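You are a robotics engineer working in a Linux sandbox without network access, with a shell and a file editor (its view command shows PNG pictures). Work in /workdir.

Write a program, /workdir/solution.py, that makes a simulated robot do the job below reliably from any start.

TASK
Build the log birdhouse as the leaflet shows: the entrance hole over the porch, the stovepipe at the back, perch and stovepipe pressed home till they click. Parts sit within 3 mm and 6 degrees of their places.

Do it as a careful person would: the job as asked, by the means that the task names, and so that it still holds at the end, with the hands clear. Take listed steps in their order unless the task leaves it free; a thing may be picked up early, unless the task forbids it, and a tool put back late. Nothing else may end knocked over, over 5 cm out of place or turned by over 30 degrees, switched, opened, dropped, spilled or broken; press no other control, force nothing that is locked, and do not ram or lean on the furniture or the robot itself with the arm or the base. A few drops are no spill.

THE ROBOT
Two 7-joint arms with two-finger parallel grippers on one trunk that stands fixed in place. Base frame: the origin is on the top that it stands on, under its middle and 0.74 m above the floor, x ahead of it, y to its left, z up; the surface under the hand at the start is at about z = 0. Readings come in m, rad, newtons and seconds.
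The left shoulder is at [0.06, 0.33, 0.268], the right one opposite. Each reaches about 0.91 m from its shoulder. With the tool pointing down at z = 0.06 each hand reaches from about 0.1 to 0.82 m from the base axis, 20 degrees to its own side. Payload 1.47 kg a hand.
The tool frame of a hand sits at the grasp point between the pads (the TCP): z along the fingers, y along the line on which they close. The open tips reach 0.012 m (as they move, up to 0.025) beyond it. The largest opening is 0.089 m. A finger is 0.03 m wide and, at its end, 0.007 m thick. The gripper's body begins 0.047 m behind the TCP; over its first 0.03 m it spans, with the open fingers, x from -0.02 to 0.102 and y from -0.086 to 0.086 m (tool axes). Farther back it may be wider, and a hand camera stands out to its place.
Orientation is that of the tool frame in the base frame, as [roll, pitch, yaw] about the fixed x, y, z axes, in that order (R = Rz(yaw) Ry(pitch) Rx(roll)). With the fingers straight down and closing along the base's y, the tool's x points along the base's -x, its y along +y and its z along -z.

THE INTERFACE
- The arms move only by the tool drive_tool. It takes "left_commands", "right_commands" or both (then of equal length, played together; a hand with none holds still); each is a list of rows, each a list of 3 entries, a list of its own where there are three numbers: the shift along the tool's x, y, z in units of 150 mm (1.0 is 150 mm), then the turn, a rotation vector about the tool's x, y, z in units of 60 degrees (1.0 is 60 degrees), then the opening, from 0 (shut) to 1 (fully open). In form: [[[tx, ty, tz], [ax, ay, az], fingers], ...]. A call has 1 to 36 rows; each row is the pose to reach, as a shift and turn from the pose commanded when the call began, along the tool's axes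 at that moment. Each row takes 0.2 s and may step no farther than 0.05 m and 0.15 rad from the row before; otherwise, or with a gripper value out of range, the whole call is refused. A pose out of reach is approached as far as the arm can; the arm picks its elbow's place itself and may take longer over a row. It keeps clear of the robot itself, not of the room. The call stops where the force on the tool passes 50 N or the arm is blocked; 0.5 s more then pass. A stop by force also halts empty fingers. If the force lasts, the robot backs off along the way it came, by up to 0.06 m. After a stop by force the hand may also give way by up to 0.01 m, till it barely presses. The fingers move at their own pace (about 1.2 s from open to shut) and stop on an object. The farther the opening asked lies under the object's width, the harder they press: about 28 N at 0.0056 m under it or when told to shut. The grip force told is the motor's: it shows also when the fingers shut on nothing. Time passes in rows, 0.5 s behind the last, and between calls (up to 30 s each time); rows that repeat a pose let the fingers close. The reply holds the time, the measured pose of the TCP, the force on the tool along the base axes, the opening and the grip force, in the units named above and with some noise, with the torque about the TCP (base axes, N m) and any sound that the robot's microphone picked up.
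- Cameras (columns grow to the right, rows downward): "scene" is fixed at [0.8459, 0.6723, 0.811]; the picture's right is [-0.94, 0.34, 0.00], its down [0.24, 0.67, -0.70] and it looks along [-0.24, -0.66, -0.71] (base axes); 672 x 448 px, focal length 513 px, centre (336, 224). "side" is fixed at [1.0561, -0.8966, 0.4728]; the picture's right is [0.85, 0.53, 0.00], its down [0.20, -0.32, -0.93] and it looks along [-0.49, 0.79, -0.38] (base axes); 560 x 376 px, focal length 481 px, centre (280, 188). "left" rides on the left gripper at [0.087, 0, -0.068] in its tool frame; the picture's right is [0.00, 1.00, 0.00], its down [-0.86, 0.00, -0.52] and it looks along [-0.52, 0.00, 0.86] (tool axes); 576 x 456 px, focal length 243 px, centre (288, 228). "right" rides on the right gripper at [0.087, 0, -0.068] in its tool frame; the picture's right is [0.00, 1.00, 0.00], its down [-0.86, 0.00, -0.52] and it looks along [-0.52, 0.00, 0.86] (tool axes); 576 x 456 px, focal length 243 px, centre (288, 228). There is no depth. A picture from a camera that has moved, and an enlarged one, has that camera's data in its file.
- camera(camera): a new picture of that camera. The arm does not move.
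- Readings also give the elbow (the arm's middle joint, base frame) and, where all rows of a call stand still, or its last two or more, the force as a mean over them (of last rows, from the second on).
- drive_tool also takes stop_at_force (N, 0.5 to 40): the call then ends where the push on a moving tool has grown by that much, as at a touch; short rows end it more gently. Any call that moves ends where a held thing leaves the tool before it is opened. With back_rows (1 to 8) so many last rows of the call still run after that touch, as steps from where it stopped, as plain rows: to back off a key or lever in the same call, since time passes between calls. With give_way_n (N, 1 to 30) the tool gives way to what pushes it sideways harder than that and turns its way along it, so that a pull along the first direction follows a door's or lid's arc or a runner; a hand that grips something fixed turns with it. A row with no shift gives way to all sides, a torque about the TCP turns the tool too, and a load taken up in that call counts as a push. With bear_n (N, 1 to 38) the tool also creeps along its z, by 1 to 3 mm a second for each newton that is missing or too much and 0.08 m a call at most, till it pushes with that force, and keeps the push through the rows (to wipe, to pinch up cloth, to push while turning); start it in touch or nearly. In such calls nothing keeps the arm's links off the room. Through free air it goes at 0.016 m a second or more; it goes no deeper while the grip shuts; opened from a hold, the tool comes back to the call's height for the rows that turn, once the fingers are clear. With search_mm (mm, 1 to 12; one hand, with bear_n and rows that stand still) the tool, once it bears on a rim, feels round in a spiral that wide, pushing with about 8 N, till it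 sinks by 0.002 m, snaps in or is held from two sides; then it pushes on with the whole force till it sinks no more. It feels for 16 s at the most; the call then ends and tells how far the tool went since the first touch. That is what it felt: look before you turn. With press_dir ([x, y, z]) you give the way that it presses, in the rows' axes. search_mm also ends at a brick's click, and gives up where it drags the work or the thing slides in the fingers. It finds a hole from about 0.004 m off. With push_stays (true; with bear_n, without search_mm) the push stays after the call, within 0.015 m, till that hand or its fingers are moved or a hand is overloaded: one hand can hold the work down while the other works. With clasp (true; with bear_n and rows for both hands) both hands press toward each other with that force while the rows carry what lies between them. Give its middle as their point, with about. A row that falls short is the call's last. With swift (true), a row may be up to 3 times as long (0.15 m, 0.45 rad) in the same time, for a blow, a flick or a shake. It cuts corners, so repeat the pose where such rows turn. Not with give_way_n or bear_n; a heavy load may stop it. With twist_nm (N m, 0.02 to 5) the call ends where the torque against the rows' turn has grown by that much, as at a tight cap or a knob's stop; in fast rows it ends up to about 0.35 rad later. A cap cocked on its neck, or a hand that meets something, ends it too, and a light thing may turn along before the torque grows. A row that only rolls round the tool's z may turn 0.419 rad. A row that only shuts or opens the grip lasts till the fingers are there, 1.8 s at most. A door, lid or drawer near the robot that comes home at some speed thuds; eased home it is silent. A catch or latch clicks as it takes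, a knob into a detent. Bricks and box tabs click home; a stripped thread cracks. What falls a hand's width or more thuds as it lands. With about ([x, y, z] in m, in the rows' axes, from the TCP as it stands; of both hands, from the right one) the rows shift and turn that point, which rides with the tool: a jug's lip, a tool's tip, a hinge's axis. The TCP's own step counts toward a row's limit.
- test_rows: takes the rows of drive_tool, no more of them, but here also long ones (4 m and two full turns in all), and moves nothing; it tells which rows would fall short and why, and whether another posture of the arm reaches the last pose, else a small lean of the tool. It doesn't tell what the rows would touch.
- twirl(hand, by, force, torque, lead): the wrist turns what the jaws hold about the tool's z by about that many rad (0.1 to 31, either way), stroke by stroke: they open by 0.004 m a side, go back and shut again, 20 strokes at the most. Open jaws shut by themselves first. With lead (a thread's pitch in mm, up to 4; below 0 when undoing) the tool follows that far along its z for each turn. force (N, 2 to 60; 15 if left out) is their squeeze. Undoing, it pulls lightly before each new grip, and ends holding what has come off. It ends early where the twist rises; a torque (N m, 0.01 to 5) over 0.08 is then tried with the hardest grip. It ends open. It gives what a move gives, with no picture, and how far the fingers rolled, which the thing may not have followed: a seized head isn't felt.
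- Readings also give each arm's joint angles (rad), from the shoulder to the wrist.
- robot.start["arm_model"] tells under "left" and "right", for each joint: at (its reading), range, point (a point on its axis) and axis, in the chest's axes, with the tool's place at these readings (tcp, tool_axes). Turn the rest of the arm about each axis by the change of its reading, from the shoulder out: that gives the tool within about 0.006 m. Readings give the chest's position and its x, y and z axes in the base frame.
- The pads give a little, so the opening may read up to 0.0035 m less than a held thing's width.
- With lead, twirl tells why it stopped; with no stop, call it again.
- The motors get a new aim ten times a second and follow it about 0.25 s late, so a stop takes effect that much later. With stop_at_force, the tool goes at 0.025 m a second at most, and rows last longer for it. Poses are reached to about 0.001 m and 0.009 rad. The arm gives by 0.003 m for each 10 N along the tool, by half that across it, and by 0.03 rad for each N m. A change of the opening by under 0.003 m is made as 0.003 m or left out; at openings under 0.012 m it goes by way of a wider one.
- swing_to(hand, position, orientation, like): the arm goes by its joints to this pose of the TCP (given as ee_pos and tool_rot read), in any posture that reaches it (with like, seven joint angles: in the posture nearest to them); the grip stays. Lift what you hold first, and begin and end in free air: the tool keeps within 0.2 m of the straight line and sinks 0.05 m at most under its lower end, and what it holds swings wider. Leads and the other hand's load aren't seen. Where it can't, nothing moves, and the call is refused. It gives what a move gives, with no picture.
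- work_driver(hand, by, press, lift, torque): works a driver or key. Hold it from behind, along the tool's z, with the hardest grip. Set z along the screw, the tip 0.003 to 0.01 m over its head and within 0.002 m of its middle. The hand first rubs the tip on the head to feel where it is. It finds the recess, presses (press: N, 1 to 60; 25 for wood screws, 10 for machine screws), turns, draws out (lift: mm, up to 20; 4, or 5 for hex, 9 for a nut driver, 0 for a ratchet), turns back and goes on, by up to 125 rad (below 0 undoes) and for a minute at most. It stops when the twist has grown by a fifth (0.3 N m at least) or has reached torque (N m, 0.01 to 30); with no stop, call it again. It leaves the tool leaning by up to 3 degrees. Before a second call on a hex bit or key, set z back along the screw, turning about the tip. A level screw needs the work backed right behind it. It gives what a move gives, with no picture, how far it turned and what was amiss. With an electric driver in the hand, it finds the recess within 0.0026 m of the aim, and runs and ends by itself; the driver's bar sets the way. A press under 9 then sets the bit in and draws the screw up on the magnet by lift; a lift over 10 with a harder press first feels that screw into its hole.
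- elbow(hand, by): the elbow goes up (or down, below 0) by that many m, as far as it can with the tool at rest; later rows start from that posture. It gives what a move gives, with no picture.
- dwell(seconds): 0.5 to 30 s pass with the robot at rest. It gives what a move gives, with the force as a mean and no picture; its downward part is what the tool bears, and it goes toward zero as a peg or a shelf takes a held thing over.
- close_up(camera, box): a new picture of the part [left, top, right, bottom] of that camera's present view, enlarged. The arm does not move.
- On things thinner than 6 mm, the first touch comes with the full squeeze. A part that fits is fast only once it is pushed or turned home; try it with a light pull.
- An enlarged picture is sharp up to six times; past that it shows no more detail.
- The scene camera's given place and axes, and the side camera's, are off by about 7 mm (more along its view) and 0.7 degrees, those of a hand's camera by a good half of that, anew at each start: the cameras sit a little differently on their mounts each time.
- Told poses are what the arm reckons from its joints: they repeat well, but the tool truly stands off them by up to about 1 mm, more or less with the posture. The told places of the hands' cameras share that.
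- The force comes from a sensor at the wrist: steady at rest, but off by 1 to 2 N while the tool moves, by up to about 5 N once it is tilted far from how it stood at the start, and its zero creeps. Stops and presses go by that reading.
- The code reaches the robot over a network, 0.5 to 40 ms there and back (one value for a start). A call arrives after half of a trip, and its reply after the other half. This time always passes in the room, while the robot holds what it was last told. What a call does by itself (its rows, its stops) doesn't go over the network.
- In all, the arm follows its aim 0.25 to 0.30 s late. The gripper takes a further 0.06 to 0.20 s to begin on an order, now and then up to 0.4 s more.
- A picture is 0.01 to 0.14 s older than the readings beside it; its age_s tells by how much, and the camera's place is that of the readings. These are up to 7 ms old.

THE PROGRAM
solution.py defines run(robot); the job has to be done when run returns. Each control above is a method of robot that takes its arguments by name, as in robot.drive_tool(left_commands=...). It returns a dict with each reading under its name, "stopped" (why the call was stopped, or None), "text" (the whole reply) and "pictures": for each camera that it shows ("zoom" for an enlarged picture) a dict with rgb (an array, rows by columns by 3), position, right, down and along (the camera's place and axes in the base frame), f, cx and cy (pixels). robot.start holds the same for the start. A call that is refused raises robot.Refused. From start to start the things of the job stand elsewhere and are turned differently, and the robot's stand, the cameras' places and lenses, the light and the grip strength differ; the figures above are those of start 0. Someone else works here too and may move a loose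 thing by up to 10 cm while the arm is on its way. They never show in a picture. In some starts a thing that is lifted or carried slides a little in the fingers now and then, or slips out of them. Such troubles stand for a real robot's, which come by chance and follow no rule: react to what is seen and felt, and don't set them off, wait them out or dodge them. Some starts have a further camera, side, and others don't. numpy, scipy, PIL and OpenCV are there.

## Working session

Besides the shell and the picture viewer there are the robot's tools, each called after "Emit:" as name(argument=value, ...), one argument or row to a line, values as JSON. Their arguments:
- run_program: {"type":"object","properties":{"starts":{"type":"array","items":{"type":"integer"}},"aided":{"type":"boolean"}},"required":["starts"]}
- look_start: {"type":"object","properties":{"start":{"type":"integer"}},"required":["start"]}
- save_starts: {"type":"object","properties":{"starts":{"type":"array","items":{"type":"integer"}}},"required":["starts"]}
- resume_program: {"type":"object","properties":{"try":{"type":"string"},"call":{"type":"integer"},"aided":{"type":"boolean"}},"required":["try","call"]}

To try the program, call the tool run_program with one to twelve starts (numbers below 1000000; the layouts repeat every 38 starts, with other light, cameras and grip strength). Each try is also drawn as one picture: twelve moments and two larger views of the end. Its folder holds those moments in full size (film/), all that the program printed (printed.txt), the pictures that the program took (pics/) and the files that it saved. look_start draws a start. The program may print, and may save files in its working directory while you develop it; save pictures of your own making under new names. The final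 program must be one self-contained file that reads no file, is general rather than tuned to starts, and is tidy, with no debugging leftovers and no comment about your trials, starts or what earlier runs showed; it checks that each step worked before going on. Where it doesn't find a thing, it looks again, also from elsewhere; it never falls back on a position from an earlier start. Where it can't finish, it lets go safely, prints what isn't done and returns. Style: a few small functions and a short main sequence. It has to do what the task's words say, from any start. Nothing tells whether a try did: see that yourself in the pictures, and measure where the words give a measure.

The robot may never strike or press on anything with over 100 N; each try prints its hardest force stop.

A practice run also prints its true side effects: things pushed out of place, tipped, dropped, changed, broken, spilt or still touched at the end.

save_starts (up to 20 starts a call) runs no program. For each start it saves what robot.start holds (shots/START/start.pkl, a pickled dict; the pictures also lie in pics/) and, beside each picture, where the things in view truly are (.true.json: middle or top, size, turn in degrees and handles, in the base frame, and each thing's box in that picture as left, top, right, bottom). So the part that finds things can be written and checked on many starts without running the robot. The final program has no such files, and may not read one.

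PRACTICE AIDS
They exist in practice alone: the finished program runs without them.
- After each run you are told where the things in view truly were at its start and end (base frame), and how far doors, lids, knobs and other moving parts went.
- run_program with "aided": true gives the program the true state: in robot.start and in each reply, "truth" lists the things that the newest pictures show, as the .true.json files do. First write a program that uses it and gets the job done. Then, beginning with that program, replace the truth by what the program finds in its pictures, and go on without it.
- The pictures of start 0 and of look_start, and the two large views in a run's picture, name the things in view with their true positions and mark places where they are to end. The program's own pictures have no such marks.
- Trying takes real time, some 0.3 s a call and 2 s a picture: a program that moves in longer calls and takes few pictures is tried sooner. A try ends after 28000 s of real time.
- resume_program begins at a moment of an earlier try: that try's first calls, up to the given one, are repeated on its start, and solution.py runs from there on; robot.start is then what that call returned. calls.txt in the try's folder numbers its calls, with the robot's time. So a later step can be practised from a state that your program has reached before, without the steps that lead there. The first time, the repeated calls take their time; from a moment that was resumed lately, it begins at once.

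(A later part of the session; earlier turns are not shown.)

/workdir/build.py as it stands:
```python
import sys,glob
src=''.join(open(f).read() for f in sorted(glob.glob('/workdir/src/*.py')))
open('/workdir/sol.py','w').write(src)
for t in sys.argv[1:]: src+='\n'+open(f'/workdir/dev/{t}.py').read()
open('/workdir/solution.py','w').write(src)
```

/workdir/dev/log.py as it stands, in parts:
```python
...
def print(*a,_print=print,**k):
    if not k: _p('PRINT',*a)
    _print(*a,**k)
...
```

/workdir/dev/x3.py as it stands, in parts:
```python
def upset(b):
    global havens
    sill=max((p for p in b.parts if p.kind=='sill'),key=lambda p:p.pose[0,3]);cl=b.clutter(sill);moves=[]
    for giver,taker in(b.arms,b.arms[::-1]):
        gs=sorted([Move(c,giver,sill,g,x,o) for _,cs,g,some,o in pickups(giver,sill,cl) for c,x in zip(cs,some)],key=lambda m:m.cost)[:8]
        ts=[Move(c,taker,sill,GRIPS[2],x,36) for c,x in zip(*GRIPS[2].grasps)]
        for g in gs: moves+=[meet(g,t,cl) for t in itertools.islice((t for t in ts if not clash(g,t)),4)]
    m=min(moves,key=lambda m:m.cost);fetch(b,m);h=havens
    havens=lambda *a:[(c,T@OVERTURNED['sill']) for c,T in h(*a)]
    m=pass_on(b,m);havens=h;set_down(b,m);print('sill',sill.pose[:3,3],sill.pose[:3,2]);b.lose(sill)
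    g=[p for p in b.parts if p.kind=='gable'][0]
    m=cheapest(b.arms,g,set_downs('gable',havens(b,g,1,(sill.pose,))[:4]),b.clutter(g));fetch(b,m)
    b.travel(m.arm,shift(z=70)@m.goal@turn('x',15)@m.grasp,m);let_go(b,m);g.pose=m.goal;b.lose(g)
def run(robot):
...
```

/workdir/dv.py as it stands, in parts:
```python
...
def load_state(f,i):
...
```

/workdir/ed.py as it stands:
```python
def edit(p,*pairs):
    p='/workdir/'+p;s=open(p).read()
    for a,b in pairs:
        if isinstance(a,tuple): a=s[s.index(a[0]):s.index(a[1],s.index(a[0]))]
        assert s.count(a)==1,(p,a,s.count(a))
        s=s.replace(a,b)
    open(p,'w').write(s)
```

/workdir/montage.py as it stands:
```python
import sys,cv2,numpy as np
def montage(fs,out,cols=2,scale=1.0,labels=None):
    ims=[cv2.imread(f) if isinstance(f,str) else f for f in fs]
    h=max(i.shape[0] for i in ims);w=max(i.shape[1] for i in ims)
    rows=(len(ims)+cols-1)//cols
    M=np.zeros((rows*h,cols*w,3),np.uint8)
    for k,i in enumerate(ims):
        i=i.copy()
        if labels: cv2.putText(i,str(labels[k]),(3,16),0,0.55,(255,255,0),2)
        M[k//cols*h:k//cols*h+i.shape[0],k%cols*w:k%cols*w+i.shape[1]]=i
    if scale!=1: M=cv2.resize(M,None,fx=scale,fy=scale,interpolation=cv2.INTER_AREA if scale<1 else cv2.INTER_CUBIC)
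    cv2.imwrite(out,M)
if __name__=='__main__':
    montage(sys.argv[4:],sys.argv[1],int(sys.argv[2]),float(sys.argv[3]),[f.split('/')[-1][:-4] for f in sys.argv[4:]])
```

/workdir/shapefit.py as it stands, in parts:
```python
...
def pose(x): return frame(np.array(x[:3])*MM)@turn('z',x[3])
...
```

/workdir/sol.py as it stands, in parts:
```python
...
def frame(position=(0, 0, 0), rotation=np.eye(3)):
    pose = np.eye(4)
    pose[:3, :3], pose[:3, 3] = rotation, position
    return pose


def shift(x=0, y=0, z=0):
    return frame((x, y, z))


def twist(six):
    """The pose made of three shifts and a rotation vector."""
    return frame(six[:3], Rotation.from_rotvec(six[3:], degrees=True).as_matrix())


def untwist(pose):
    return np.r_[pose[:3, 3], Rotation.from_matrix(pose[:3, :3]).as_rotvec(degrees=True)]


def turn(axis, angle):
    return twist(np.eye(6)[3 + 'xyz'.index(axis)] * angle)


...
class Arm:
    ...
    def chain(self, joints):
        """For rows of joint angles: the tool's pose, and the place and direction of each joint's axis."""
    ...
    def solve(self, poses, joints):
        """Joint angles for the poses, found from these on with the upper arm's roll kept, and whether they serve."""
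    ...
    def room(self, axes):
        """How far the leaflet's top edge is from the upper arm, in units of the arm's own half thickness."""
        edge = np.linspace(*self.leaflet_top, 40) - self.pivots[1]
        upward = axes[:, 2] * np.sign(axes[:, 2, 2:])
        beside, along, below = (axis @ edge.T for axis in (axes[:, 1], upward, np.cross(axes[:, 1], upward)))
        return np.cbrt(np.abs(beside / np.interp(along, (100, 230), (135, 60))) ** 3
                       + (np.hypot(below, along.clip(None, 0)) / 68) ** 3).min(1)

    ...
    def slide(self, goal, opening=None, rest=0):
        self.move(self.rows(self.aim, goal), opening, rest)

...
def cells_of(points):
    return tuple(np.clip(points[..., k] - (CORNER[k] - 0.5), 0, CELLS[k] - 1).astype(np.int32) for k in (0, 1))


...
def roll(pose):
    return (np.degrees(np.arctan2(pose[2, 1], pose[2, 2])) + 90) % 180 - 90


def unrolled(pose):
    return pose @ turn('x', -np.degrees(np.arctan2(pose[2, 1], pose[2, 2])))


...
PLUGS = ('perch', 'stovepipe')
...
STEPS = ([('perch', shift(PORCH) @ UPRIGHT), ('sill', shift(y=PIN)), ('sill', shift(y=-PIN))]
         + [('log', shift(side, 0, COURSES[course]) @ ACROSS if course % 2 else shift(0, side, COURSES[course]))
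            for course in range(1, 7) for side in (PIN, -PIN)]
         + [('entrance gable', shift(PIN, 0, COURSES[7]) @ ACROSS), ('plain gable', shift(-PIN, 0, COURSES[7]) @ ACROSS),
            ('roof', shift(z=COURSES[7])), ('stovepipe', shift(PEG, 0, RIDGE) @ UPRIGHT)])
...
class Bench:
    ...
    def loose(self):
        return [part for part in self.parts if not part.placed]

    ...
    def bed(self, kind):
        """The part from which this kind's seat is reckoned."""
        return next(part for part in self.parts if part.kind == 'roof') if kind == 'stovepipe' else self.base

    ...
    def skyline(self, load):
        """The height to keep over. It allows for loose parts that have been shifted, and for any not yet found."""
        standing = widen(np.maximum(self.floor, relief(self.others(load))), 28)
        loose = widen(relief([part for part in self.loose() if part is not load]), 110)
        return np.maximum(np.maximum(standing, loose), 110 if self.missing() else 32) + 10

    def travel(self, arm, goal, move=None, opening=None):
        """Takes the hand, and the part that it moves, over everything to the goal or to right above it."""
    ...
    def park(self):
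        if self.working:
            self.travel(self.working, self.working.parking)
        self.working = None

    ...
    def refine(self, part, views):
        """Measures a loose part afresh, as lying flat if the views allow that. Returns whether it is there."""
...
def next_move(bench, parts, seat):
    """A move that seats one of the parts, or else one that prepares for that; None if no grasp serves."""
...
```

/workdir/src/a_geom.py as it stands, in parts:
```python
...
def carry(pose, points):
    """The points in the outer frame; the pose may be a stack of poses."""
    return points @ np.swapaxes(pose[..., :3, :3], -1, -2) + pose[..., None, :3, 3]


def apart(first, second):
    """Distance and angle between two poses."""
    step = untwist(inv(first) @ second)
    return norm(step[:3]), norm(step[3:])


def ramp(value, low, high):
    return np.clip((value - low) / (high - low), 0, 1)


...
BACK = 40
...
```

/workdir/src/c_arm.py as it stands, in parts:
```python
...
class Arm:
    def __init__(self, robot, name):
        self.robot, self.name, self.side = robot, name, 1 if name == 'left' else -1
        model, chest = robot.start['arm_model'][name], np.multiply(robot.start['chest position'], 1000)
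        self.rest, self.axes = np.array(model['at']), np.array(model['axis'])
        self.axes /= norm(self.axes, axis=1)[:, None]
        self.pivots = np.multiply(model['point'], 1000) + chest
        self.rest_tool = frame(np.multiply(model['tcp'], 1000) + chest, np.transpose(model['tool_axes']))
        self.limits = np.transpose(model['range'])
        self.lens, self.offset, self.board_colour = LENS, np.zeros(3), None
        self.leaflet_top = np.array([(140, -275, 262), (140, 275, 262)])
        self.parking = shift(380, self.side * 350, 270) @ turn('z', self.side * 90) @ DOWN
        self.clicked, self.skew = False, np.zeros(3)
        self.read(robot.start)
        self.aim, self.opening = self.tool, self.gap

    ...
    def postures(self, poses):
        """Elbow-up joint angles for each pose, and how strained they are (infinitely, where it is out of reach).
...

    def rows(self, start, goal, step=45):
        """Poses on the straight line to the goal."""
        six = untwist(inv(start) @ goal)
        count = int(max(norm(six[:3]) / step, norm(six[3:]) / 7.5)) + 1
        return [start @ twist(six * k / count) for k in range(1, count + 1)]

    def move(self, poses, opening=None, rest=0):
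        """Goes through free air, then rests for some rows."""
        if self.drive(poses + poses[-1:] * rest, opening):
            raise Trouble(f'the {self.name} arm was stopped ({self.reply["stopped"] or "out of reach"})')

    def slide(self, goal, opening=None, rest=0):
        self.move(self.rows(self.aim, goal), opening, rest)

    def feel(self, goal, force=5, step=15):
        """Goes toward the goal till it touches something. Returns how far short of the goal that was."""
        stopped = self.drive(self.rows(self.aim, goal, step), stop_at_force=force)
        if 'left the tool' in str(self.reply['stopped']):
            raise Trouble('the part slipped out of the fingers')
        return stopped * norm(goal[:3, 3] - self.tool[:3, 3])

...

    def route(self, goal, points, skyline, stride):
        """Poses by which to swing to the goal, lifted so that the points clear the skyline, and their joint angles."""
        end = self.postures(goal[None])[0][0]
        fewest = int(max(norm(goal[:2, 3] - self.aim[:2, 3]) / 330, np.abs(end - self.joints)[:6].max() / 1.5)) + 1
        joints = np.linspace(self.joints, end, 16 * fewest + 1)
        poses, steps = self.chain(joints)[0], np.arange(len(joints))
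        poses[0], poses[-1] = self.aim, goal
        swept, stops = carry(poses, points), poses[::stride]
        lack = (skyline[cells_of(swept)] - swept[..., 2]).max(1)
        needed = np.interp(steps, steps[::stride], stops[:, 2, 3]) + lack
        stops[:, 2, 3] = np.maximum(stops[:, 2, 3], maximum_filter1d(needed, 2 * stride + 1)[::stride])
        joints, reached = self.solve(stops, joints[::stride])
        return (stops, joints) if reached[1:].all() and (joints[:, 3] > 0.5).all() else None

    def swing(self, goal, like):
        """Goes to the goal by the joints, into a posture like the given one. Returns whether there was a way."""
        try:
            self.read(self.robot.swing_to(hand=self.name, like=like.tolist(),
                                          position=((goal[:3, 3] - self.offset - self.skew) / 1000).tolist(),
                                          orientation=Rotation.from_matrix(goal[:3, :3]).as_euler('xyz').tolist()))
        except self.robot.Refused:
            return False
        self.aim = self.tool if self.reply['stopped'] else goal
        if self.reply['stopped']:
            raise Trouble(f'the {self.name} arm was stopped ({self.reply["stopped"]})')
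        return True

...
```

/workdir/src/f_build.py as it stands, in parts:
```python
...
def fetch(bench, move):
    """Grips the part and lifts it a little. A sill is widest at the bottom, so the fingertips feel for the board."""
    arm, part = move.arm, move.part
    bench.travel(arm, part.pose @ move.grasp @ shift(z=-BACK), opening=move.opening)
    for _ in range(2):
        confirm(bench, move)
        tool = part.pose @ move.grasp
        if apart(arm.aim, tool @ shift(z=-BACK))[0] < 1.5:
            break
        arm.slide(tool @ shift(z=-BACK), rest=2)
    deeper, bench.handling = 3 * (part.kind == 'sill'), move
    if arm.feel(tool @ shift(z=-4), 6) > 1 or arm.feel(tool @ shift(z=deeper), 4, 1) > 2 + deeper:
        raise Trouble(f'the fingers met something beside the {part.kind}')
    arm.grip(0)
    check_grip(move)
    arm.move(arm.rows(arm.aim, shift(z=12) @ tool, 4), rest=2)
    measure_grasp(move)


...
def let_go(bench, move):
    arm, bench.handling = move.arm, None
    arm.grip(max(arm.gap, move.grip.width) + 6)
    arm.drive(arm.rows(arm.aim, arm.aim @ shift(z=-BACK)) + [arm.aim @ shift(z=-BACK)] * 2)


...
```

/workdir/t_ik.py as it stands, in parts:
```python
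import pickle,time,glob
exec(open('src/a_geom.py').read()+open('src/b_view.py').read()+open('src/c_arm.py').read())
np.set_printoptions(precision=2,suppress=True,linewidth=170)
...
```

```bash
cd /workdir && python3 build.py && cat dv.py | head -60; tail -25 runs/024_start15/log.txt; tail -12 runs/024_start15/calls.txt | cut -c1-400
```

```text
import pickle,glob,time,json,sys
from montage import montage
exec(open('/workdir/sol.py').read())
np.set_printoptions(precision=2,suppress=True,linewidth=170)
def data(i):
    f=sorted(glob.glob(f'/workdir/runs/*_start{i}/views.pkl'))[0]
    yb,out=pickle.load(open(f,'rb'))
    class Rb: start=pickle.load(open(f'/workdir/shots/{i}/start.pkl','rb'))
    arms={n:Arm(Rb,n) for n in('left','right')};V={}
    for n,tag,gap,pic,tool in out:
        arms[n].gap=gap;v=View(pic,arms[n]);v.read=tool;V.setdefault((n,tag),[]).append(v)
    return yb,arms,V
def truth(i):
    d=json.load(open(f'/workdir/shots/{i}/pics/000_scene.true.json'));return d['things'] if isinstance(d,dict) else d
def bgr(v): return v.rgb[...,::-1].astype(np.uint8).copy()
def draw(v,items,crop=None,im=None):
    im=bgr(v) if im is None else im
    P=[a[2] for sh,T in items for a in outline(v,sh,T)]
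    if not P: return im if not crop else cv2.resize(im,(crop,crop))
    P=np.concatenate(P)
    if crop:
        c=(P.max(0)+P.min(0))/2;k=min(6,crop/((P.max(0)-P.min(0)).max()+30))
        im=cv2.warpAffine(im,np.array([[k,0,crop/2-k*c[0]],[0,k,crop/2-k*c[1]]]),(crop,crop),flags=cv2.INTER_CUBIC);P=(P-c)*k+crop/2
    for p in P: cv2.circle(im,tuple(np.round(p*16).astype(int).tolist()),10,(255,255,0),-1,cv2.LINE_AA,4)
    return im
STARTS=(0,2,3,4,7,8,9,11,15,16,18)
def calibrated(i):
    yb,arms,V=data(i);base=None
    for n,a in arms.items():
        a.board_colour=board_colour(V[n,'survey'])
        B=align(SHAPES['base'],shift(465,yb,20),V[n,'calib'][:1],(6,6,.1,.1,.1,3),(8,6,4,3,2))
        def scene(p): return [(v,v.tool@a.lens@twist(p[:6]),SHAPES['base'],B@twist(p[6:])) for v in V[n,'calibz']]
        p=settle(scene,[4,4,5,.6,.6,.6,5,5,.1,.1,.1,2],(24,16,10,6,4,3,2,2))
        a.lens=a.lens@twist(p[:6]);B=B@twist(p[6:])
        if base is None: base=B
        a.offset=base[:3,3]-B[:3,3]
    for vs in V.values():
        for v in vs: v.cover([])
    return base,arms,V
def tpose(t):
    return np.array(t['centre'])*1000,t['yaw'],t['tilt']
def load_state(f,i):
    s=pickle.load(open(f,'rb'))
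    class Rb: start=pickle.load(open(f'/workdir/shots/{i%38}/start.pkl','rb'));Refused=KeyError
    b=Bench(Rb);b.fixed=[Part(k,p) for k,p in s['fixed']];b.base=b.fixed[0];b.floor=ground(b.base)
    for k,p,pl in s['parts']:
        q=Part(k,p);q.placed=pl;b.parts.append(q)
    for a in b.arms:
        a.leaflet_top=carry(b.fixed[1].pose,b.fixed[1].shape[0][0][2:4]);a.lens,a.offset,a.board_colour=s['arms'][a.name][:3]
    return b

def run_views(run,b):
    """call number -> View, for the pictures up to the last state file"""
    s=pickle.load(open(sorted(glob.glob(run+'/state*.pkl'))[-1],'rb'));out={};A={a.name:a for a in b.arms}
    for f in glob.glob(run+'/pics/*_left.json')+glob.glob(run+'/pics/*_right.json'):
        d=json.load(open(f));n=f.split('_')[-1][:-5];d['rgb']=np.zeros((456,576,3),np.uint8)
        t=View(d,A[n]).told
        for c,nm,told,gap in s['views']:
            if nm==n and c not in out and np.abs(told-t).max()<1e-3:
                d['rgb']=cv2.imread(f[:-5]+'.png')[...,::-1];A[n].gap=gap;out[c]=View(d,A[n]);break
    upset(b);print('UPSET at call',_S['calls'])
    ~~~~~^^^
  File "solution.py", line 1570, in upset
    m=pass_on(b,m);havens=h;set_down(b,m);print('sill',sill.pose[:3,3],sill.pose[:3,2]);b.lose(sill)
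  File "solution.py", line 1360, in pass_on
    hold_over(bench, giving, 0)
    ~~~~~~~~~^^^^^^^^^^^^^^^^^^
  File "solution.py", line 1309, in hold_over
    bench.travel(arm, pose @ move.grasp, move)
    ~~~~~~~~~~~~^^^^^^^^^^^^^^^^^^^^^^^^^^^^^^
  File "solution.py", line 998, in travel
    arm.cross(goal, points, self.skyline(move and move.part))
    ~~~~~~~~~^^^^^^^^^^^^^^^^^^^^^^^^^^^^^^^^^^^^^^^^^^^^^^^^
  File "solution.py", line 689, in cross
    if all(self.swing(stop, like) for stop, like in zip(stops[1:], joints[1:])):
       ~~~^^^^^^^^^^^^^^^^^^^^^^^^^^^^^^^^^^^^^^^^^^^^^^^^^^^^^^^^^^^^^^^^^^^^^
  File "solution.py", line 689, in <genexpr>
    if all(self.swing(stop, like) for stop, like in zip(stops[1:], joints[1:])):
           ~~~~~~~~~~^^^^^^^^^^^^
  File "solution.py", line 678, in swing
    raise Trouble(f'the {self.name} arm was stopped ({self.reply["stopped"]})')
<run_path>.Trouble: the right arm was stopped (stopped (right hand): the arm was blocked (upper arm on something outside); the commanded pose is now the measured one)
  14  111s PRINT : the arm was blocked (upper arm on something outside); the commanded pose is now the measured one)

  14  111s PRINT END real 89 leant 1
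69 98.0 s swing_to
70 99.7 s drive_tool
71 99.7 s camera
72 101.0 s drive_tool
73 101.0 s camera
74 103.0 s drive_tool
75 105.0 s drive_tool
76 106.3 s drive_tool
77 108.1 s drive_tool
78 108.1 s camera
79 109.6 s drive_tool
80 111.1 s swing_to
```

```bash
cd /workdir && cat > t_h.py <<'E'
from dv import *
b=load_state('runs/022_start15/state0067.pkl',15);a=b.arms[1]
q0=np.array([-0.09,1.01,0.02,0.77,-0.02,1.36,-1.09]);q1=np.array([-0.09,0.89,-0.08,0.97,0.46,1.49,-0.16])
def lifted(q,dx,dz): return a.solve((shift(dx,0,dz)@a.chain(q[None])[0]),q[None])[0][0]
def test(tag,p,q):
    A,B=a.chain(np.array([p,q]))[0];r=untwist(inv(A)@B)
    T=np.array([frame(A[:3,3]+(B-A)[:3,3]*t,(A@twist(r*t))[:3,:3]) for t in np.linspace(0,1,9)])
    J=np.linspace(p,q,9);K,ok=a.solve(T,J);print(tag,K[:,3],ok.all(),'sink',(a.chain(J)[0][:,2,3]-min(A[2,3],B[2,3])).min())
test('base',q0,q1);test('up40',lifted(q0,0,40),lifted(q1,0,40));test('dn40',lifted(q0,0,-40),lifted(q1,0,-40));test('near',lifted(q0,-150,0),lifted(q1,-150,0))
test('k2',np.array([-0.11,0.77,-0.15,1.17,0.93,1.61,0.78]),q0)
test('k1',np.array([-0.11,0.91,-0.04,0.95,0.43,1.49,-0.15]),q0)
E
python3 t_h.py; head -14 runs/024_start15/log.txt | cut -c1-200; grep -h "REFUSED" runs/*/log.txt | cut -c1-200 | head
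```

```text
base [0.77 0.69 0.61 0.57 0.59 0.67 0.76 0.86 0.97] True sink -1.486787447768279
up40 [0.58 0.4  0.4  0.35 0.38 0.4  0.55 0.73 0.87] False sink -1.3418384671479373
dn40 [0.86 0.8  0.75 0.73 0.75 0.79 0.86 0.94 1.03] True sink -1.491799636294644
near [1.83 1.81 1.79 1.78 1.78 1.79 1.81 1.84 1.88] True sink -1.3012771160691727
k2 [ 1.17  0.81  0.23  0.02 -0.03  0.03  0.62  0.24  0.77] False sink -1.3689875533725058
k1 [0.95 0.84 0.74 0.64 0.56 0.55 0.6  0.68 0.77] True sink -3.1483151258333066
   0    0s DETOUR-PASS sill right w22 cost 4.7 at [687.5  -0.3   9. ] to [630.   0. 220.] tilt 0/88 G [-10.    0.   26.9] open 32 real 64
   4  100s  refine sill True sup 0.86 [ 0.1  2.2 -0.1  0.  -0.  -0.1] z 8.9 roll 0
   6  101s  refine sill True sup 0.87 [ 0.2  0.1  0.  -0.   0.  -0. ] z 8.9 roll -0
   7  103s  feel (6,) short 0.0 [0.3 0.1 0.6] F [ 0.2 -0.4  0.1]
   8  105s  feel (4, 1) short 0.0 [ 0.1 -0.   1.4] F [-0.2 -0.9  2.1]
  11  108s  inhand None gap 21.9 sup 0.85 slip [ 0.  -0.  -0.1  0.9  0.2 -0.1] vs goal [-87.9 186.4 -15.1  66.7  65.7 -55.6]
  11  108s  fetched None gap 21.9 q3 0.01
  13  110s    stop: REFUSED swing_to it found no way there; nothing moved
  14  111s    !! the right upper arm leant on something, up to 44 N [0.476, 1.152, 0.003, 0.487, 0.042, 1.592, -0.798]
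  14  111s    room 1.05 [0.476, 1.152, 0.003, 0.487, 0.042, 1.592, -0.798]
  14  111s    unlike [0.476, 1.152, 0.003, 0.487, 0.042, 1.592, -0.798] [0.46, 0.89, -0.08, 0.97, 0.46, 1.49, -0.16]
  14  111s    stop: ght hand): the arm was blocked (upper arm on something outside);
Traceback (most recent call last):
  File "solution.py", line 1680, in run
  13  110s    stop: REFUSED swing_to it found no way there; nothing moved
```

```bash
cd /workdir && cat ed.py && cat t_p.py && python3 - <<'E'
from ed import edit
edit('src/a_geom.py',('''def ramp(value''','''def between(stops, count):
    """The poses on straight lines through the stops, in so many steps from each to the next."""
    return np.array([start @ twist(untwist(inv(start) @ end) * k / count)
                     for start, end in zip(stops, stops[1:]) for k in range(count)] + [stops[-1]])


def ramp(value'''))
edit('src/c_arm.py',(('''    def rows(self, start''','''    def move(self'''),'''    def rows(self, goal, step=45):
        """Poses on the straight line to the goal."""
        distance, angle = apart(self.aim, goal)
        return list(between([self.aim, goal], int(max(distance / step, angle / 7.5)) + 1)[1:])

'''),
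('self.rows(self.aim, goal), opening','self.rows(goal), opening'),('self.rows(self.aim, goal, step)','self.rows(goal, step)'),
(('''    def route(self''','''    def swing(self'''),'''    def route(self, goal, points, skyline, stride):
        """Poses by which to swing to the goal, lifted so that the points clear the skyline, and their joint angles.

        A swing may also go straight from stop to stop, so that way has to be clear too and not to stretch the elbow.
        """
        end = self.postures(goal[None])[0][0]
        fewest = int(max(norm(goal[:2, 3] - self.aim[:2, 3]) / 330, np.abs(end - self.joints)[:6].max() / 1.5)) + 1
        joints = np.linspace(self.joints, end, 16 * fewest + 1)
        poses, steps = self.chain(joints)[0], np.arange(len(joints))
        poses[0], poses[-1] = self.aim, goal
        stops = poses[::stride]
        swept = carry(np.stack([poses, between(stops, stride)]), points)
        needed = np.interp(steps, steps[::stride], stops[:, 2, 3]) + (skyline[cells_of(swept)] - swept[..., 2]).max((0, 2))
        stops[:, 2, 3] = np.maximum(stops[:, 2, 3], maximum_filter1d(needed, 2 * stride + 1)[::stride])
        joints, reached = self.solve(between(stops, stride), joints)
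        least = np.clip(np.interp(steps, steps[::stride], joints[::stride, 3]) - 0.1, 0.5, 1)
        return (stops, joints[::stride]) if reached[1:].all() and (joints[1:, 3] > least[1:]).all() else None

'''))
edit('src/f_build.py',('arm.rows(arm.aim, shift(z=12) @ tool, 4)','arm.rows(shift(z=12) @ tool, 4)'),('arm.rows(arm.aim, arm.aim @ shift(z=-BACK))','arm.rows(arm.aim @ shift(z=-BACK))'))
E
grep -n "rows(" src/*.py dev/*.py; python3 build.py
```

```text
def edit(p,*pairs):
    p='/workdir/'+p;s=open(p).read()
    for a,b in pairs:
        if isinstance(a,tuple): a=s[s.index(a[0]):s.index(a[1],s.index(a[0]))]
        assert s.count(a)==1,(p,a,s.count(a))
        s=s.replace(a,b)
    open(p,'w').write(s)
from dv import *
S='runs/019_start2/state0061.pkl'
for i in map(int,sys.argv[1:]):
    b=load_state(f"v/state{i}.pkl",i)
    out=[];t0=time.time()
    for p in b.parts:
        if p.kind=='log': p.pose=unrolled(p.pose)@turn('x',roll(p.pose))
    for name,seat in STEPS:
        kind=name.split()[-1];seat=b.bed(name).pose@seat
        for k in range(5):
            ps=[p for p in b.loose() if p.kind==kind]
            m=next_move(b,ps,seat) if ps else None
            if not m:
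                out.append('!!'+kind)
                if ps: ps[0].pose,ps[0].placed=seat,True
                break
            tl=[np.degrees(np.arccos(-(T@m.grasp)[2,2].clip(-1,1))) for T in(m.part.pose,m.goal)]
            out.append(('' if m.seat is not None else '>')+m.part.kind[:2]+m.arm.name[0].upper()+('!w%.0f '%m.grip.width if m.grip.shortest==0 else '')+'%.0f'%m.cost+('(%.0f/%.0f)'%tuple(tl) if m.cost>6 or kind in('perch','stovepipe') else ''))
            fin=m.seat is not None;m.part.pose=seat if fin else m.goal;m.part.placed=fin
            if fin: break
    print(i,'%.0fs'%(time.time()-t0),' '.join(out),flush=True)
src/c_arm.py:104:    def rows(self, goal, step=45):
src/c_arm.py:115:        self.move(self.rows(goal), opening, rest)
src/c_arm.py:119:        stopped = self.drive(self.rows(goal, step), stop_at_force=force)
src/f_build.py:112:    arm.move(arm.rows(shift(z=12) @ tool, 4), rest=2)
src/f_build.py:181:    arm.drive(arm.rows(arm.aim @ shift(z=-BACK)) + [arm.aim @ shift(z=-BACK)] * 2)
dev/lean.py:8:            a.drive(a.rows(a.aim,P(560)))
dev/lean.py:10:                st=a.drive(a.rows(a.aim,P(r)))
dev/lean.py:14:            a.drive(a.rows(a.aim,P(560)))
dev/lean.py:15:        a.drive(a.rows(a.aim,park(a)))
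```

```bash
cd /workdir && cat > t_q.py <<'E'
from dv import *
C=Counter()
def swing(a,goal,like): a.aim=a.tool=goal;a.joints=like;C['swings']+=1;return True
def drive(a,poses,opening=None,**k):
    for T in poses:
        q,ok=a.solve(T[None],a.joints[None]);a.joints=q[0]
        if not ok[0]: C['rowfail']+=1
    a.aim=a.tool=poses[-1];a.opening=a.gap=a.opening if opening is None else opening;return False
Arm.swing=swing;Arm.drive=drive
_r=Arm.route
def route(a,g,p,s,stride):
    r=_r(a,g,p,s,stride)
    if r: C[stride]+=1
    if r:
        J=a.solve(between(r[0],8),np.concatenate([np.linspace(p,q,8,endpoint=False) for p,q in zip(r[1],r[1][1:])]+[r[1][-1:]]))[0];rm=a.room(a.chain(J)[2])
        if rm.min()<min(rm[0],rm[-1],1.12)-.03: print('   room dips',rm.min().round(2),rm[[0,-1]],a.aim[:3,3],g[:3,3])
    return r
Arm.route=route
for i in map(int,sys.argv[1:]):
    b=load_state(f"v/state{i}.pkl",i);C.clear();t0=time.time()
    for a in b.arms: b.working=a;b.park()
    for p in b.parts:
        if p.kind=='log': p.pose=unrolled(p.pose)@turn('x',roll(p.pose))
    for name,seat in STEPS:
        kind=name.split()[-1];seat=b.bed(name).pose@seat
        for k in range(5):
            ps=[p for p in b.loose() if p.kind==kind]
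            m=next_move(b,ps,seat) if ps else None
            if not m:
                print('!!',kind)
                if ps: ps[0].pose,ps[0].placed=seat,True
                break
            a=m.arm;T=m.part.pose@m.grasp
            try:
                b.travel(a,T@shift(z=-BACK),opening=m.opening);a.slide(T,0);a.slide(shift(z=12)@T)
                b.travel(a,shift(z=20 if kind in PLUGS or kind=='roof' or m.seat is None else 118-m.goal[2,3])@m.goal@m.grasp,m);a.slide(m.goal@m.grasp,30);a.slide(a.aim@shift(z=-BACK))
            except Trouble as e: print(name,e,a.joints,a.aim[:3,3])
            fin=m.seat is not None;m.part.pose=seat if fin else m.goal;m.part.placed=fin
            if fin: break
    print(i,'%.0fs'%(time.time()-t0),dict(C),flush=True)
E
(python3 t_q.py 0 2 3 4 7 > /tmp/a.txt 2>&1 &) ; python3 t_q.py 8 9 11 15 16 18 > /tmp/b.txt 2>&1; sleep 20; cat /tmp/a.txt /tmp/b.txt
```

```text
0 191s {16: 46, 'swings': 67, 8: 1}
2 30s {16: 46, 'swings': 67}
!! sill
3 27s {16: 41, 'swings': 65, 8: 1}
4 162s {16: 49, 'swings': 74, 8: 1}
7 28s {16: 45, 'swings': 66}
8 144s {16: 46, 'swings': 66}
9 29s {16: 45, 'swings': 69, 8: 1}
11 178s {16: 46, 'swings': 64}
15 28s {16: 44, 'swings': 64}
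16 33s {16: 44, 'swings': 64}
18 47s {16: 44, 'swings': 62}
```

```bash
cd /workdir && python3 build.py resume x3 log
```

```text
(no output)
```

Emit:
resume_program(
  try="022_start15",
  call=67,
)

```text
start 15: the program ran to its end; ended at 142 s after 38 calls; force stops 0; side effects: bh log0a is still touched; picture: runs/027_start15/film.png
truly, at the start (base frame, m): split sill log middle [0.686, 0.0, 0.014], turned 90.0 degrees; split sill log middle [0.634, 0.0, 0.014], turned 90.0 degrees; notched log middle [0.67, -0.2, 0.02], turned 90.0 degrees; notched log middle [0.67, -0.37, 0.02], turned 90.0 degrees; notched log middle [0.616, -0.2, 0.02], turned 90.0 degrees; notched log middle [0.617, -0.397, 0.02], turned 80.0 degrees; notched log middle [0.562, -0.2, 0.02], turned 90.0 degrees; notched log middle [0.562, -0.37, 0.02], turned 90.0 degrees; notched log middle [0.508, -0.2, 0.02], turned 90.0 degrees; notched log middle [0.508, -0.37, 0.02], turned 90.0 degrees; notched log middle [0.454, -0.2, 0.02], turned 90.0 degrees; notched log middle [0.454, -0.37, 0.02], turned 90.0 degrees; notched log middle [0.349, -0.111, 0.011], turned -90.0 degrees; notched log middle [0.4, -0.37, 0.02], turned 90.0 degrees; entrance gable middle [0.465, 0.135, 0.049], turned 180.0 degrees; plain gable middle [0.465, 0.195, 0.049], turned 180.0 degrees
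truly, at the end (base frame, m): split sill log middle [0.63, -0.005, 0.22], turned 170.0 degrees; split sill log middle [0.634, 0.0, 0.014], turned 90.0 degrees; notched log middle [0.67, -0.2, 0.02], turned 90.0 degrees; notched log middle [0.67, -0.37, 0.02], turned 90.0 degrees; notched log middle [0.616, -0.2, 0.02], turned 90.0 degrees; notched log middle [0.617, -0.397, 0.02], turned 81.0 degrees; notched log middle [0.562, -0.2, 0.02], turned 90.0 degrees; notched log middle [0.562, -0.37, 0.02], turned 90.0 degrees; notched log middle [0.508, -0.2, 0.02], turned 90.0 degrees; notched log middle [0.508, -0.37, 0.02], turned 90.0 degrees; notched log middle [0.454, -0.2, 0.02], turned 90.0 degrees; notched log middle [0.454, -0.37, 0.02], turned 90.0 degrees; notched log middle [0.349, -0.111, 0.011], turned -90.0 degrees; notched log middle [0.4, -0.37, 0.02], turned 90.0 degrees; entrance gable middle [0.465, 0.135, 0.049], turned -180.0 degrees; plain gable middle [0.465, 0.195, 0.049], turned -180.0 degrees
a.ndim)
numpy.linalg.LinAlgError: 0-dimensional array given. Array must be at least two-dimensional

END real 55 leant 0
```

```bash
cd /workdir && tail -32 runs/027_start15/log.txt | cut -c1-200
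```

```text
During handling of the above exception, another exception occurred:

Traceback (most recent call last):
  File "solution.py", line 1689, in run
    try: _run(_Rec(robot))
         ~~~~^^^^^^^^^^^^^
  File "solution.py", line 1585, in run
    upset(b);print('UPSET at call',_S['calls'])
    ~~~~~^^^
  File "solution.py", line 1579, in upset
    m=pass_on(b,m);havens=h;set_down(b,m);print('sill',sill.pose[:3,3],sill.pose[:3,2]);b.lose(sill)
  File "solution.py", line 1382, in pass_on
    measure_grasp(taking)
    ~~~~~~~~~~~~~^^^^^^^^
  File "solution.py", line 1636, in g
    after(pre or (),r,*a,**k);return r
    ~~~~~^^^^^^^^^^^^^^^^^^^^
  File "solution.py", line 1649, in _mg
    v=_S['view'];_p(' inhand',r,'gap %.1f'%move.arm.gap,'sup %.2f'%support(move.part.shape,move.part.pose,[v]),'slip',untwist(pre[0]@inv(move.grasp)),'vs goal',untwist(inv(move.goal)@move.part.pose));
                                                                                                                                                                        ~~~^^^^^^^^^^^
numpy.linalg.LinAlgError: 0-dimensional array given. Array must be at least two-dimensional
  38  142s PRINT a.ndim)
numpy.linalg.LinAlgError: 0-dimensional array given. Array must be at least two-dimensional

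  38  142s PRINT END real 55 leant 0
```

View /workdir/runs/027_start15/film.png

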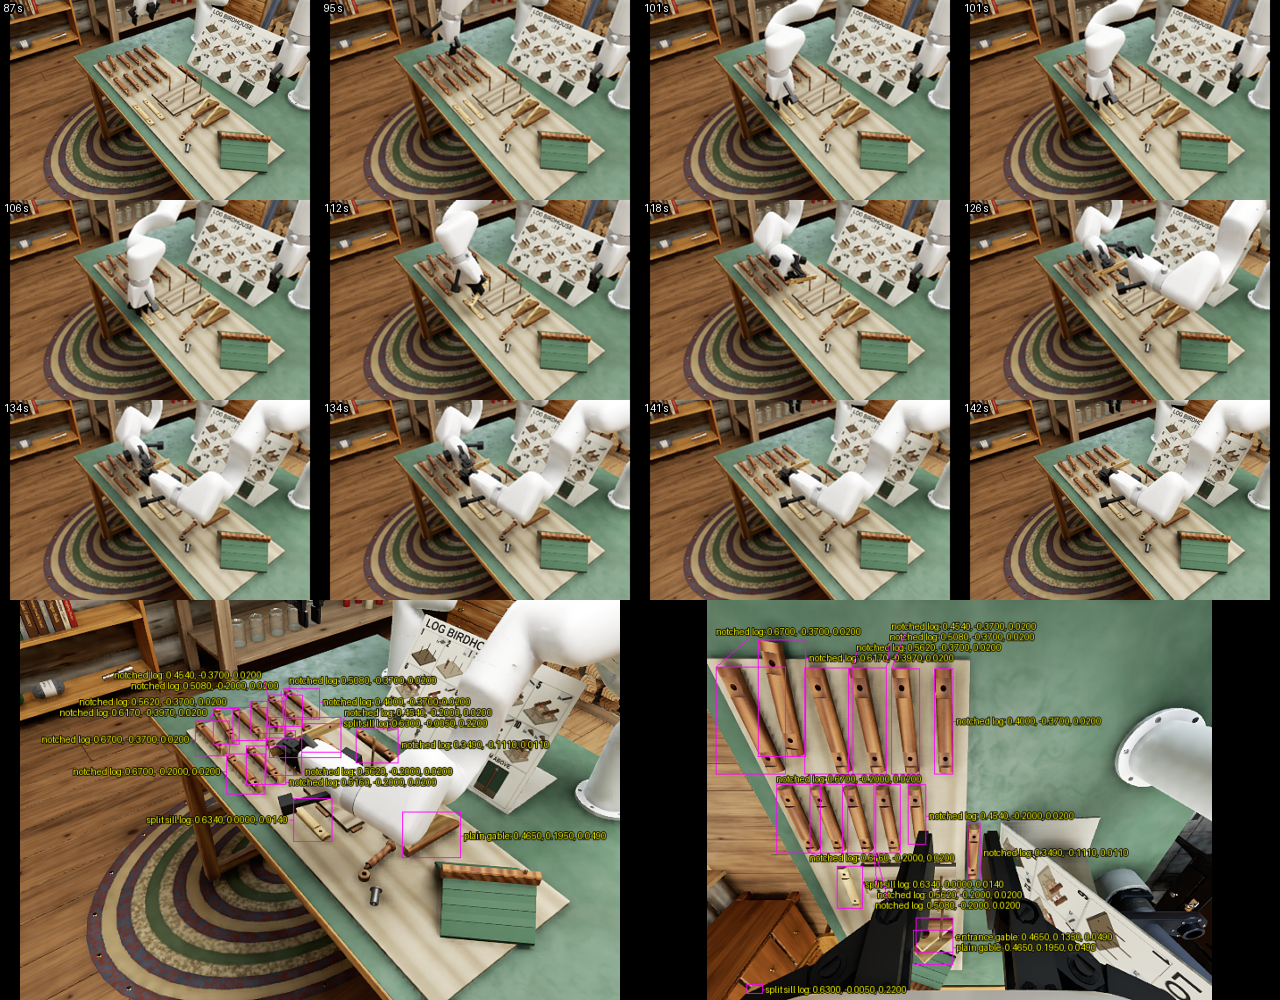

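```bash
cd /workdir && head -24 runs/027_start15/log.txt | cut -c1-170; sed -i "s/'vs goal',untwist(inv(move.goal)@move.part.pose))/'vs goal',move.goal is not None and untwist(inv(move.goal)@move.part.pose))/" dev/log.py && python3 build.py resume x3 log
```

```text
   0    0s DETOUR-PASS sill right w22 cost 4.7 at [687.5  -0.3   9. ] to [630.   0. 220.] tilt 0/88 G [-10.    0.   26.9] open 32 real 6
   4   99s  refine sill True sup 0.88 [ 0.1  2.2 -0.1  0.  -0.  -0.1] z 8.9 roll 0
   6  101s  refine sill True sup 0.85 [ 0.1 -0.2  0.  -0.  -0.   0.1] z 8.9 roll 0
   7  103s  feel (6,) short 0.0 [-0.4  0.2 -0.4] F [ 0.2 -0.3  0.3]
   8  105s  feel (4, 1) short 0.0 [-0.2  0.3  1.3] F [ 0.  -0.5  2.3]
  11  108s  inhand None gap 21.9 sup 0.89 slip [-0.9 -0.1 -0.1  0.4  0.  -0.1] vs goal [-87.8 186.9 -15.3  66.   65.9 -55.2]
  11  108s  fetched None gap 21.9 q3 0.01
  22  120s  inhand None gap 21.9 sup 0.80 slip [ 0.   0.   0.1 -0.7  0.1 -0. ] vs goal [ 0.2  1.4  1.2 -0.7 -0.1 -0. ]
  29  132s  feel (5,) short 0.0 [ 0.1 -0.1 -0. ] F [-1.1 -2.8  3.1]
Traceback (most recent call last):
ValueError: not enough values to unpack (expected 2, got 0)

During handling of the above exception, another exception occurred:

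Traceback (most recent call last):
  File "solution.py", line 1689, in run
    try: _run(_Rec(robot))
         ~~~~^^^^^^^^^^^^^
  File "solution.py", line 1585, in run
    upset(b);print('UPSET at call',_S['calls'])
    ~~~~~^^^
```

Emit:
resume_program(
  try="022_start15",
  call=67,
)

```text
start 15: the program ran to its end; ended at 160 s after 50 calls; force stops 0; side effects: none; picture: runs/028_start15/film.png
truly, at the start (base frame, m): split sill log middle [0.686, 0.0, 0.014], turned 90.0 degrees; split sill log middle [0.634, 0.0, 0.014], turned 90.0 degrees; notched log middle [0.67, -0.2, 0.02], turned 90.0 degrees; notched log middle [0.67, -0.37, 0.02], turned 90.0 degrees; notched log middle [0.616, -0.2, 0.02], turned 90.0 degrees; notched log middle [0.617, -0.397, 0.02], turned 80.0 degrees; notched log middle [0.562, -0.2, 0.02], turned 90.0 degrees; notched log middle [0.562, -0.37, 0.02], turned 90.0 degrees; notched log middle [0.508, -0.2, 0.02], turned 90.0 degrees; notched log middle [0.508, -0.37, 0.02], turned 90.0 degrees; notched log middle [0.454, -0.2, 0.02], turned 90.0 degrees; notched log middle [0.454, -0.37, 0.02], turned 90.0 degrees; notched log middle [0.349, -0.111, 0.011], turned -90.0 degrees; notched log middle [0.4, -0.37, 0.02], turned 90.0 degrees; entrance gable middle [0.465, 0.135, 0.049], turned 180.0 degrees; plain gable middle [0.465, 0.195, 0.049], turned 180.0 degrees
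truly, at the end (base frame, m): split sill log middle [0.401, -0.191, 0.014], turned -90.0 degrees; split sill log middle [0.634, 0.0, 0.014], turned 90.0 degrees; notched log middle [0.67, -0.2, 0.02], turned 90.0 degrees; notched log middle [0.67, -0.37, 0.02], turned 90.0 degrees; notched log middle [0.616, -0.2, 0.02], turned 90.0 degrees; notched log middle [0.617, -0.397, 0.02], turned 81.0 degrees; notched log middle [0.562, -0.2, 0.02], turned 90.0 degrees; notched log middle [0.562, -0.37, 0.02], turned 90.0 degrees; notched log middle [0.508, -0.2, 0.02], turned 90.0 degrees; notched log middle [0.508, -0.37, 0.02], turned 90.0 degrees; notched log middle [0.454, -0.2, 0.02], turned 90.0 degrees; notched log middle [0.454, -0.37, 0.02], turned 90.0 degrees; notched log middle [0.349, -0.111, 0.011], turned -90.0 degrees; notched log middle [0.4, -0.37, 0.02], turned 90.0 degrees; entrance gable middle [0.465, 0.135, 0.049], turned -180.0 degrees; plain gable middle [0.465, 0.195, 0.049], turned -180.0 degrees
sill [ 400.  -190.    19.5] [-0.  0. -1.]
.reply["stopped"] or "out of reach"})')
<run_path>.Trouble: the left arm was stopped (out of reach)

END real 85 leant 0
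```

```bash
cd /workdir && grep -v "^ *File\|^    [ a-z~^]*[a-z~^]" runs/028_start15/log.txt | tail -22 | cut -c1-420; grep "File" runs/028_start15/log.txt
```

```text
   7  102s  feel (6,) short 0.0 [ 0.6 -0.2  0.3] F [ 0.4 -0.4  0.6]
   8  104s  feel (4, 1) short 0.0 [ 0.6 -0.3  1.2] F [-0.2  0.   2. ]
  11  107s  inhand None gap 21.9 sup 0.86 slip [-0.1 -0.  -0.3  0.2  0.5 -0.1] vs goal [-88.3 186.5 -14.7  66.   65.7 -55.4]
  11  107s  fetched None gap 21.9 q3 0.04
  22  120s  inhand None gap 21.9 sup 0.83 slip [ 0.1  0.   0.1 -0.3  0.1 -0. ] vs goal [ 0.1  1.6  1.3 -0.2  0.1  0. ]
  29  132s  feel (5,) short 0.0 [-0.4 -0.3 -0.1] F [-1.  -2.5  3.1]
  38  142s  inhand None gap 21.9 sup 0.89 slip [-2.1 -0.1  1.6 -0.2  1.7 -0.1] vs goal False
  42  149s  inhand None gap 21.9 sup 0.86 slip [-0.1 -0.  -0.1  0.3  0.  -0. ] vs goal [   1.8   -0.8 -104.1    0.3    0.    -0.1]
  44  151s  inhand None gap 21.9 sup 0.79 slip [-0.1 -0.  -0.5  0.1 -0.4 -0. ] vs goal [ -0.4   0.5 -20.6   0.4  -0.3  -0.1]
  46  154s  feel (8,) short 0.0 [-0.2 -0.4  0.5] F [-0.5  1.1 -0.4]
  47  156s  feel (4, 1) short 0.0 [ 0.3 -1.   0.6] F [-0.4  1.   0.5]
  49  158s PRINT sill [ 400.  -190.    19.5] [-0.  0. -1.]
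  49  158s LOSE sill [ 400.  -190.    19.5]
  49  158s DETOUR gable right w10 cost 2.0 at [464.4 133.5  19.7] to [460.  130.   19.8] tilt 0/0 G [ 0.   0.  60.8] open 20 real 84
  50  160s    text: left hand out of reach, approached as far as the arm can: row 1 (row 1: the arm would meet the other arm; short by 0.016 m and 0.0 rad) | left joints allow a turn about the tool's z of: [5.934, -0.524]
  50  160s  fetched the left arm was stopped (out of reach) gap 27.9 q3 -0.51
Traceback (most recent call last):
<run_path>.Trouble: the left arm was stopped (out of reach)
  50  160s PRINT .reply["stopped"] or "out of reach"})')
<run_path>.Trouble: the left arm was stopped (out of reach)

  50  160s PRINT END real 85 leant 0
  File "solution.py", line 1689, in run
  File "solution.py", line 1585, in run
  File "solution.py", line 1581, in upset
  File "solution.py", line 1633, in g
  File "solution.py", line 1265, in fetch
  File "solution.py", line 1003, in travel
  File "solution.py", line 1012, in park
  File "solution.py", line 1007, in travel
  File "solution.py", line 697, in cross
  File "solution.py", line 1633, in g
  File "solution.py", line 634, in slide
  File "solution.py", line 631, in move
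```

```bash
cd /workdir && sed -i 's/shift(380, self.side \* 350, 270)/shift(380, self.side * 440, 270)/' src/c_arm.py && python3 build.py && cat > t_h.py <<'E'
from dv import *
for i in(0,2,3,15):
    b=load_state(f'v/state{i}.pkl',i)
    for a in b.arms:
        q,s=a.postures(a.parking[None]);print(q,s,a.room(a.chain(q)[2]))
E
python3 t_h.py; python3 build.py resume x3 log
```

```text
[[ 0.78 -0.79 -0.83  2.33 -0.56  1.43  1.78]] [0.18] [1.65]
[[ 0.78 -0.79 -0.83  2.33 -0.56  1.43  1.78]] [0.18] [2.65]
[[ 0.77 -0.79 -0.83  2.33 -0.56  1.43  1.78]] [0.18] [2.37]
[[ 0.77 -0.79 -0.83  2.33 -0.56  1.43  1.78]] [0.18] [1.68]
[[ 0.77 -0.79 -0.83  2.33 -0.56  1.43  1.78]] [0.18] [1.76]
[[ 0.77 -0.79 -0.83  2.33 -0.56  1.43  1.78]] [0.18] [2.87]
[[ 0.77 -0.79 -0.83  2.33 -0.56  1.43  1.78]] [0.18] [1.84]
[[ 0.78 -0.79 -0.83  2.33 -0.56  1.43  1.78]] [0.18] [2.44]
```

Emit:
resume_program(
  try="022_start15",
  call=67,
)

```text
start 15: the program ran to its end; ended at 175 s after 57 calls; force stops 0; side effects: none; picture: runs/029_start15/film.png
truly, at the start (base frame, m): split sill log middle [0.686, 0.0, 0.014], turned 90.0 degrees; split sill log middle [0.634, 0.0, 0.014], turned 90.0 degrees; notched log middle [0.67, -0.2, 0.02], turned 90.0 degrees; notched log middle [0.67, -0.37, 0.02], turned 90.0 degrees; notched log middle [0.616, -0.2, 0.02], turned 90.0 degrees; notched log middle [0.617, -0.397, 0.02], turned 80.0 degrees; notched log middle [0.562, -0.2, 0.02], turned 90.0 degrees; notched log middle [0.562, -0.37, 0.02], turned 90.0 degrees; notched log middle [0.508, -0.2, 0.02], turned 90.0 degrees; notched log middle [0.508, -0.37, 0.02], turned 90.0 degrees; notched log middle [0.454, -0.2, 0.02], turned 90.0 degrees; notched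 log middle [0.454, -0.37, 0.02], turned 90.0 degrees; notched log middle [0.349, -0.111, 0.011], turned -90.0 degrees; notched log middle [0.4, -0.37, 0.02], turned 90.0 degrees; entrance gable middle [0.465, 0.135, 0.049], turned 180.0 degrees; plain gable middle [0.465, 0.195, 0.049], turned 180.0 degrees
truly, at the end (base frame, m): split sill log middle [0.401, -0.19, 0.014], turned -90.0 degrees; split sill log middle [0.634, 0.0, 0.014], turned 90.0 degrees; notched log middle [0.67, -0.2, 0.02], turned 90.0 degrees; notched log middle [0.67, -0.37, 0.02], turned 90.0 degrees; notched log middle [0.616, -0.2, 0.02], turned 90.0 degrees; notched log middle [0.617, -0.397, 0.02], turned 81.0 degrees; notched log middle [0.562, -0.2, 0.02], turned 90.0 degrees; notched log middle [0.562, -0.37, 0.02], turned 90.0 degrees; notched log middle [0.508, -0.2, 0.02], turned 90.0 degrees; notched log middle [0.508, -0.37, 0.02], turned 90.0 degrees; notched log middle [0.454, -0.2, 0.02], turned 90.0 degrees; notched log middle [0.454, -0.37, 0.02], turned 90.0 degrees; notched log middle [0.349, -0.111, 0.011], turned -90.0 degrees; notched log middle [0.4, -0.37, 0.02], turned 90.0 degrees; entrance gable middle [0.465, 0.135, 0.049], turned -180.0 degrees; plain gable middle [0.465, 0.195, 0.049], turned -180.0 degrees
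sill [ 400.  -190.    19.5] [-0.  0. -1.]
e Trouble(f'the {part.kind} is not where it was')
<run_path>.Trouble: the gable is not where it was

END real 95 leant 0
```

```bash
cd /workdir && grep -v "^ *File\|^    [ a-z~^]*[a-z~^]" runs/029_start15/log.txt | tail -10 | cut -c1-220; ls runs/029_start15/*.jpg; python3 -c "
import cv2,glob
f=sorted(glob.glob('runs/029_start15/d*refine.jpg'))[-1];cv2.imwrite('/tmp/m.png',cv2.resize(cv2.imread(f),None,fx=1.6,fy=1.6))"
```

```text
  49  160s LOSE sill [ 400.  -190.    19.5]
  49  160s DETOUR gable right w10 cost 2.0 at [464.4 133.5  19.7] to [460.  130.   19.8] tilt 0/0 G [ 0.   0.  60.8] open 20 real 87
  57  175s  refine gable True sup 0.98 [-0.2  1.2  0.1 -0.  -0.  -0.1] z 19.8 roll -0
  57  175s  fetched the gable is not where it was gap 20.1 q3 0.01
Traceback (most recent call last):
<run_path>.Trouble: the gable is not where it was
  57  175s PRINT e Trouble(f'the {part.kind} is not where it was')
<run_path>.Trouble: the gable is not where it was

  57  175s PRINT END real 95 leant 0
runs/029_start15/d0004_refine.jpg
runs/029_start15/d0006_refine.jpg
runs/029_start15/d0011_hand.jpg
runs/029_start15/d0022_hand.jpg
runs/029_start15/d0038_hand.jpg
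runs/029_start15/d0042_hand.jpg
runs/029_start15/d0044_hand.jpg
runs/029_start15/d0049_lose.jpg
runs/029_start15/d0057_refine.jpg
```

View /tmp/m.png

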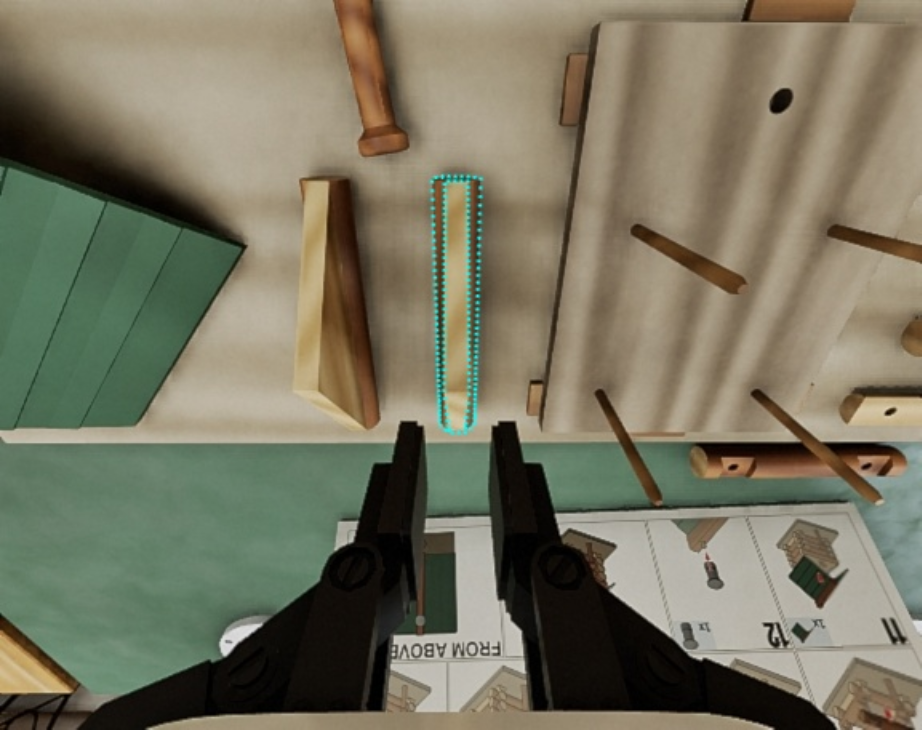

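```bash
cd /workdir && sed -i "s/sill.pose\[:3,2\]);b.lose(sill)/sill.pose[:3,2])/; s/g.pose=m.goal;b.lose(g)/g.pose=m.goal;b.lose(g);b.lose(sill)/" dev/x3.py && python3 build.py resume x3 log
```

```text
(no output)
```

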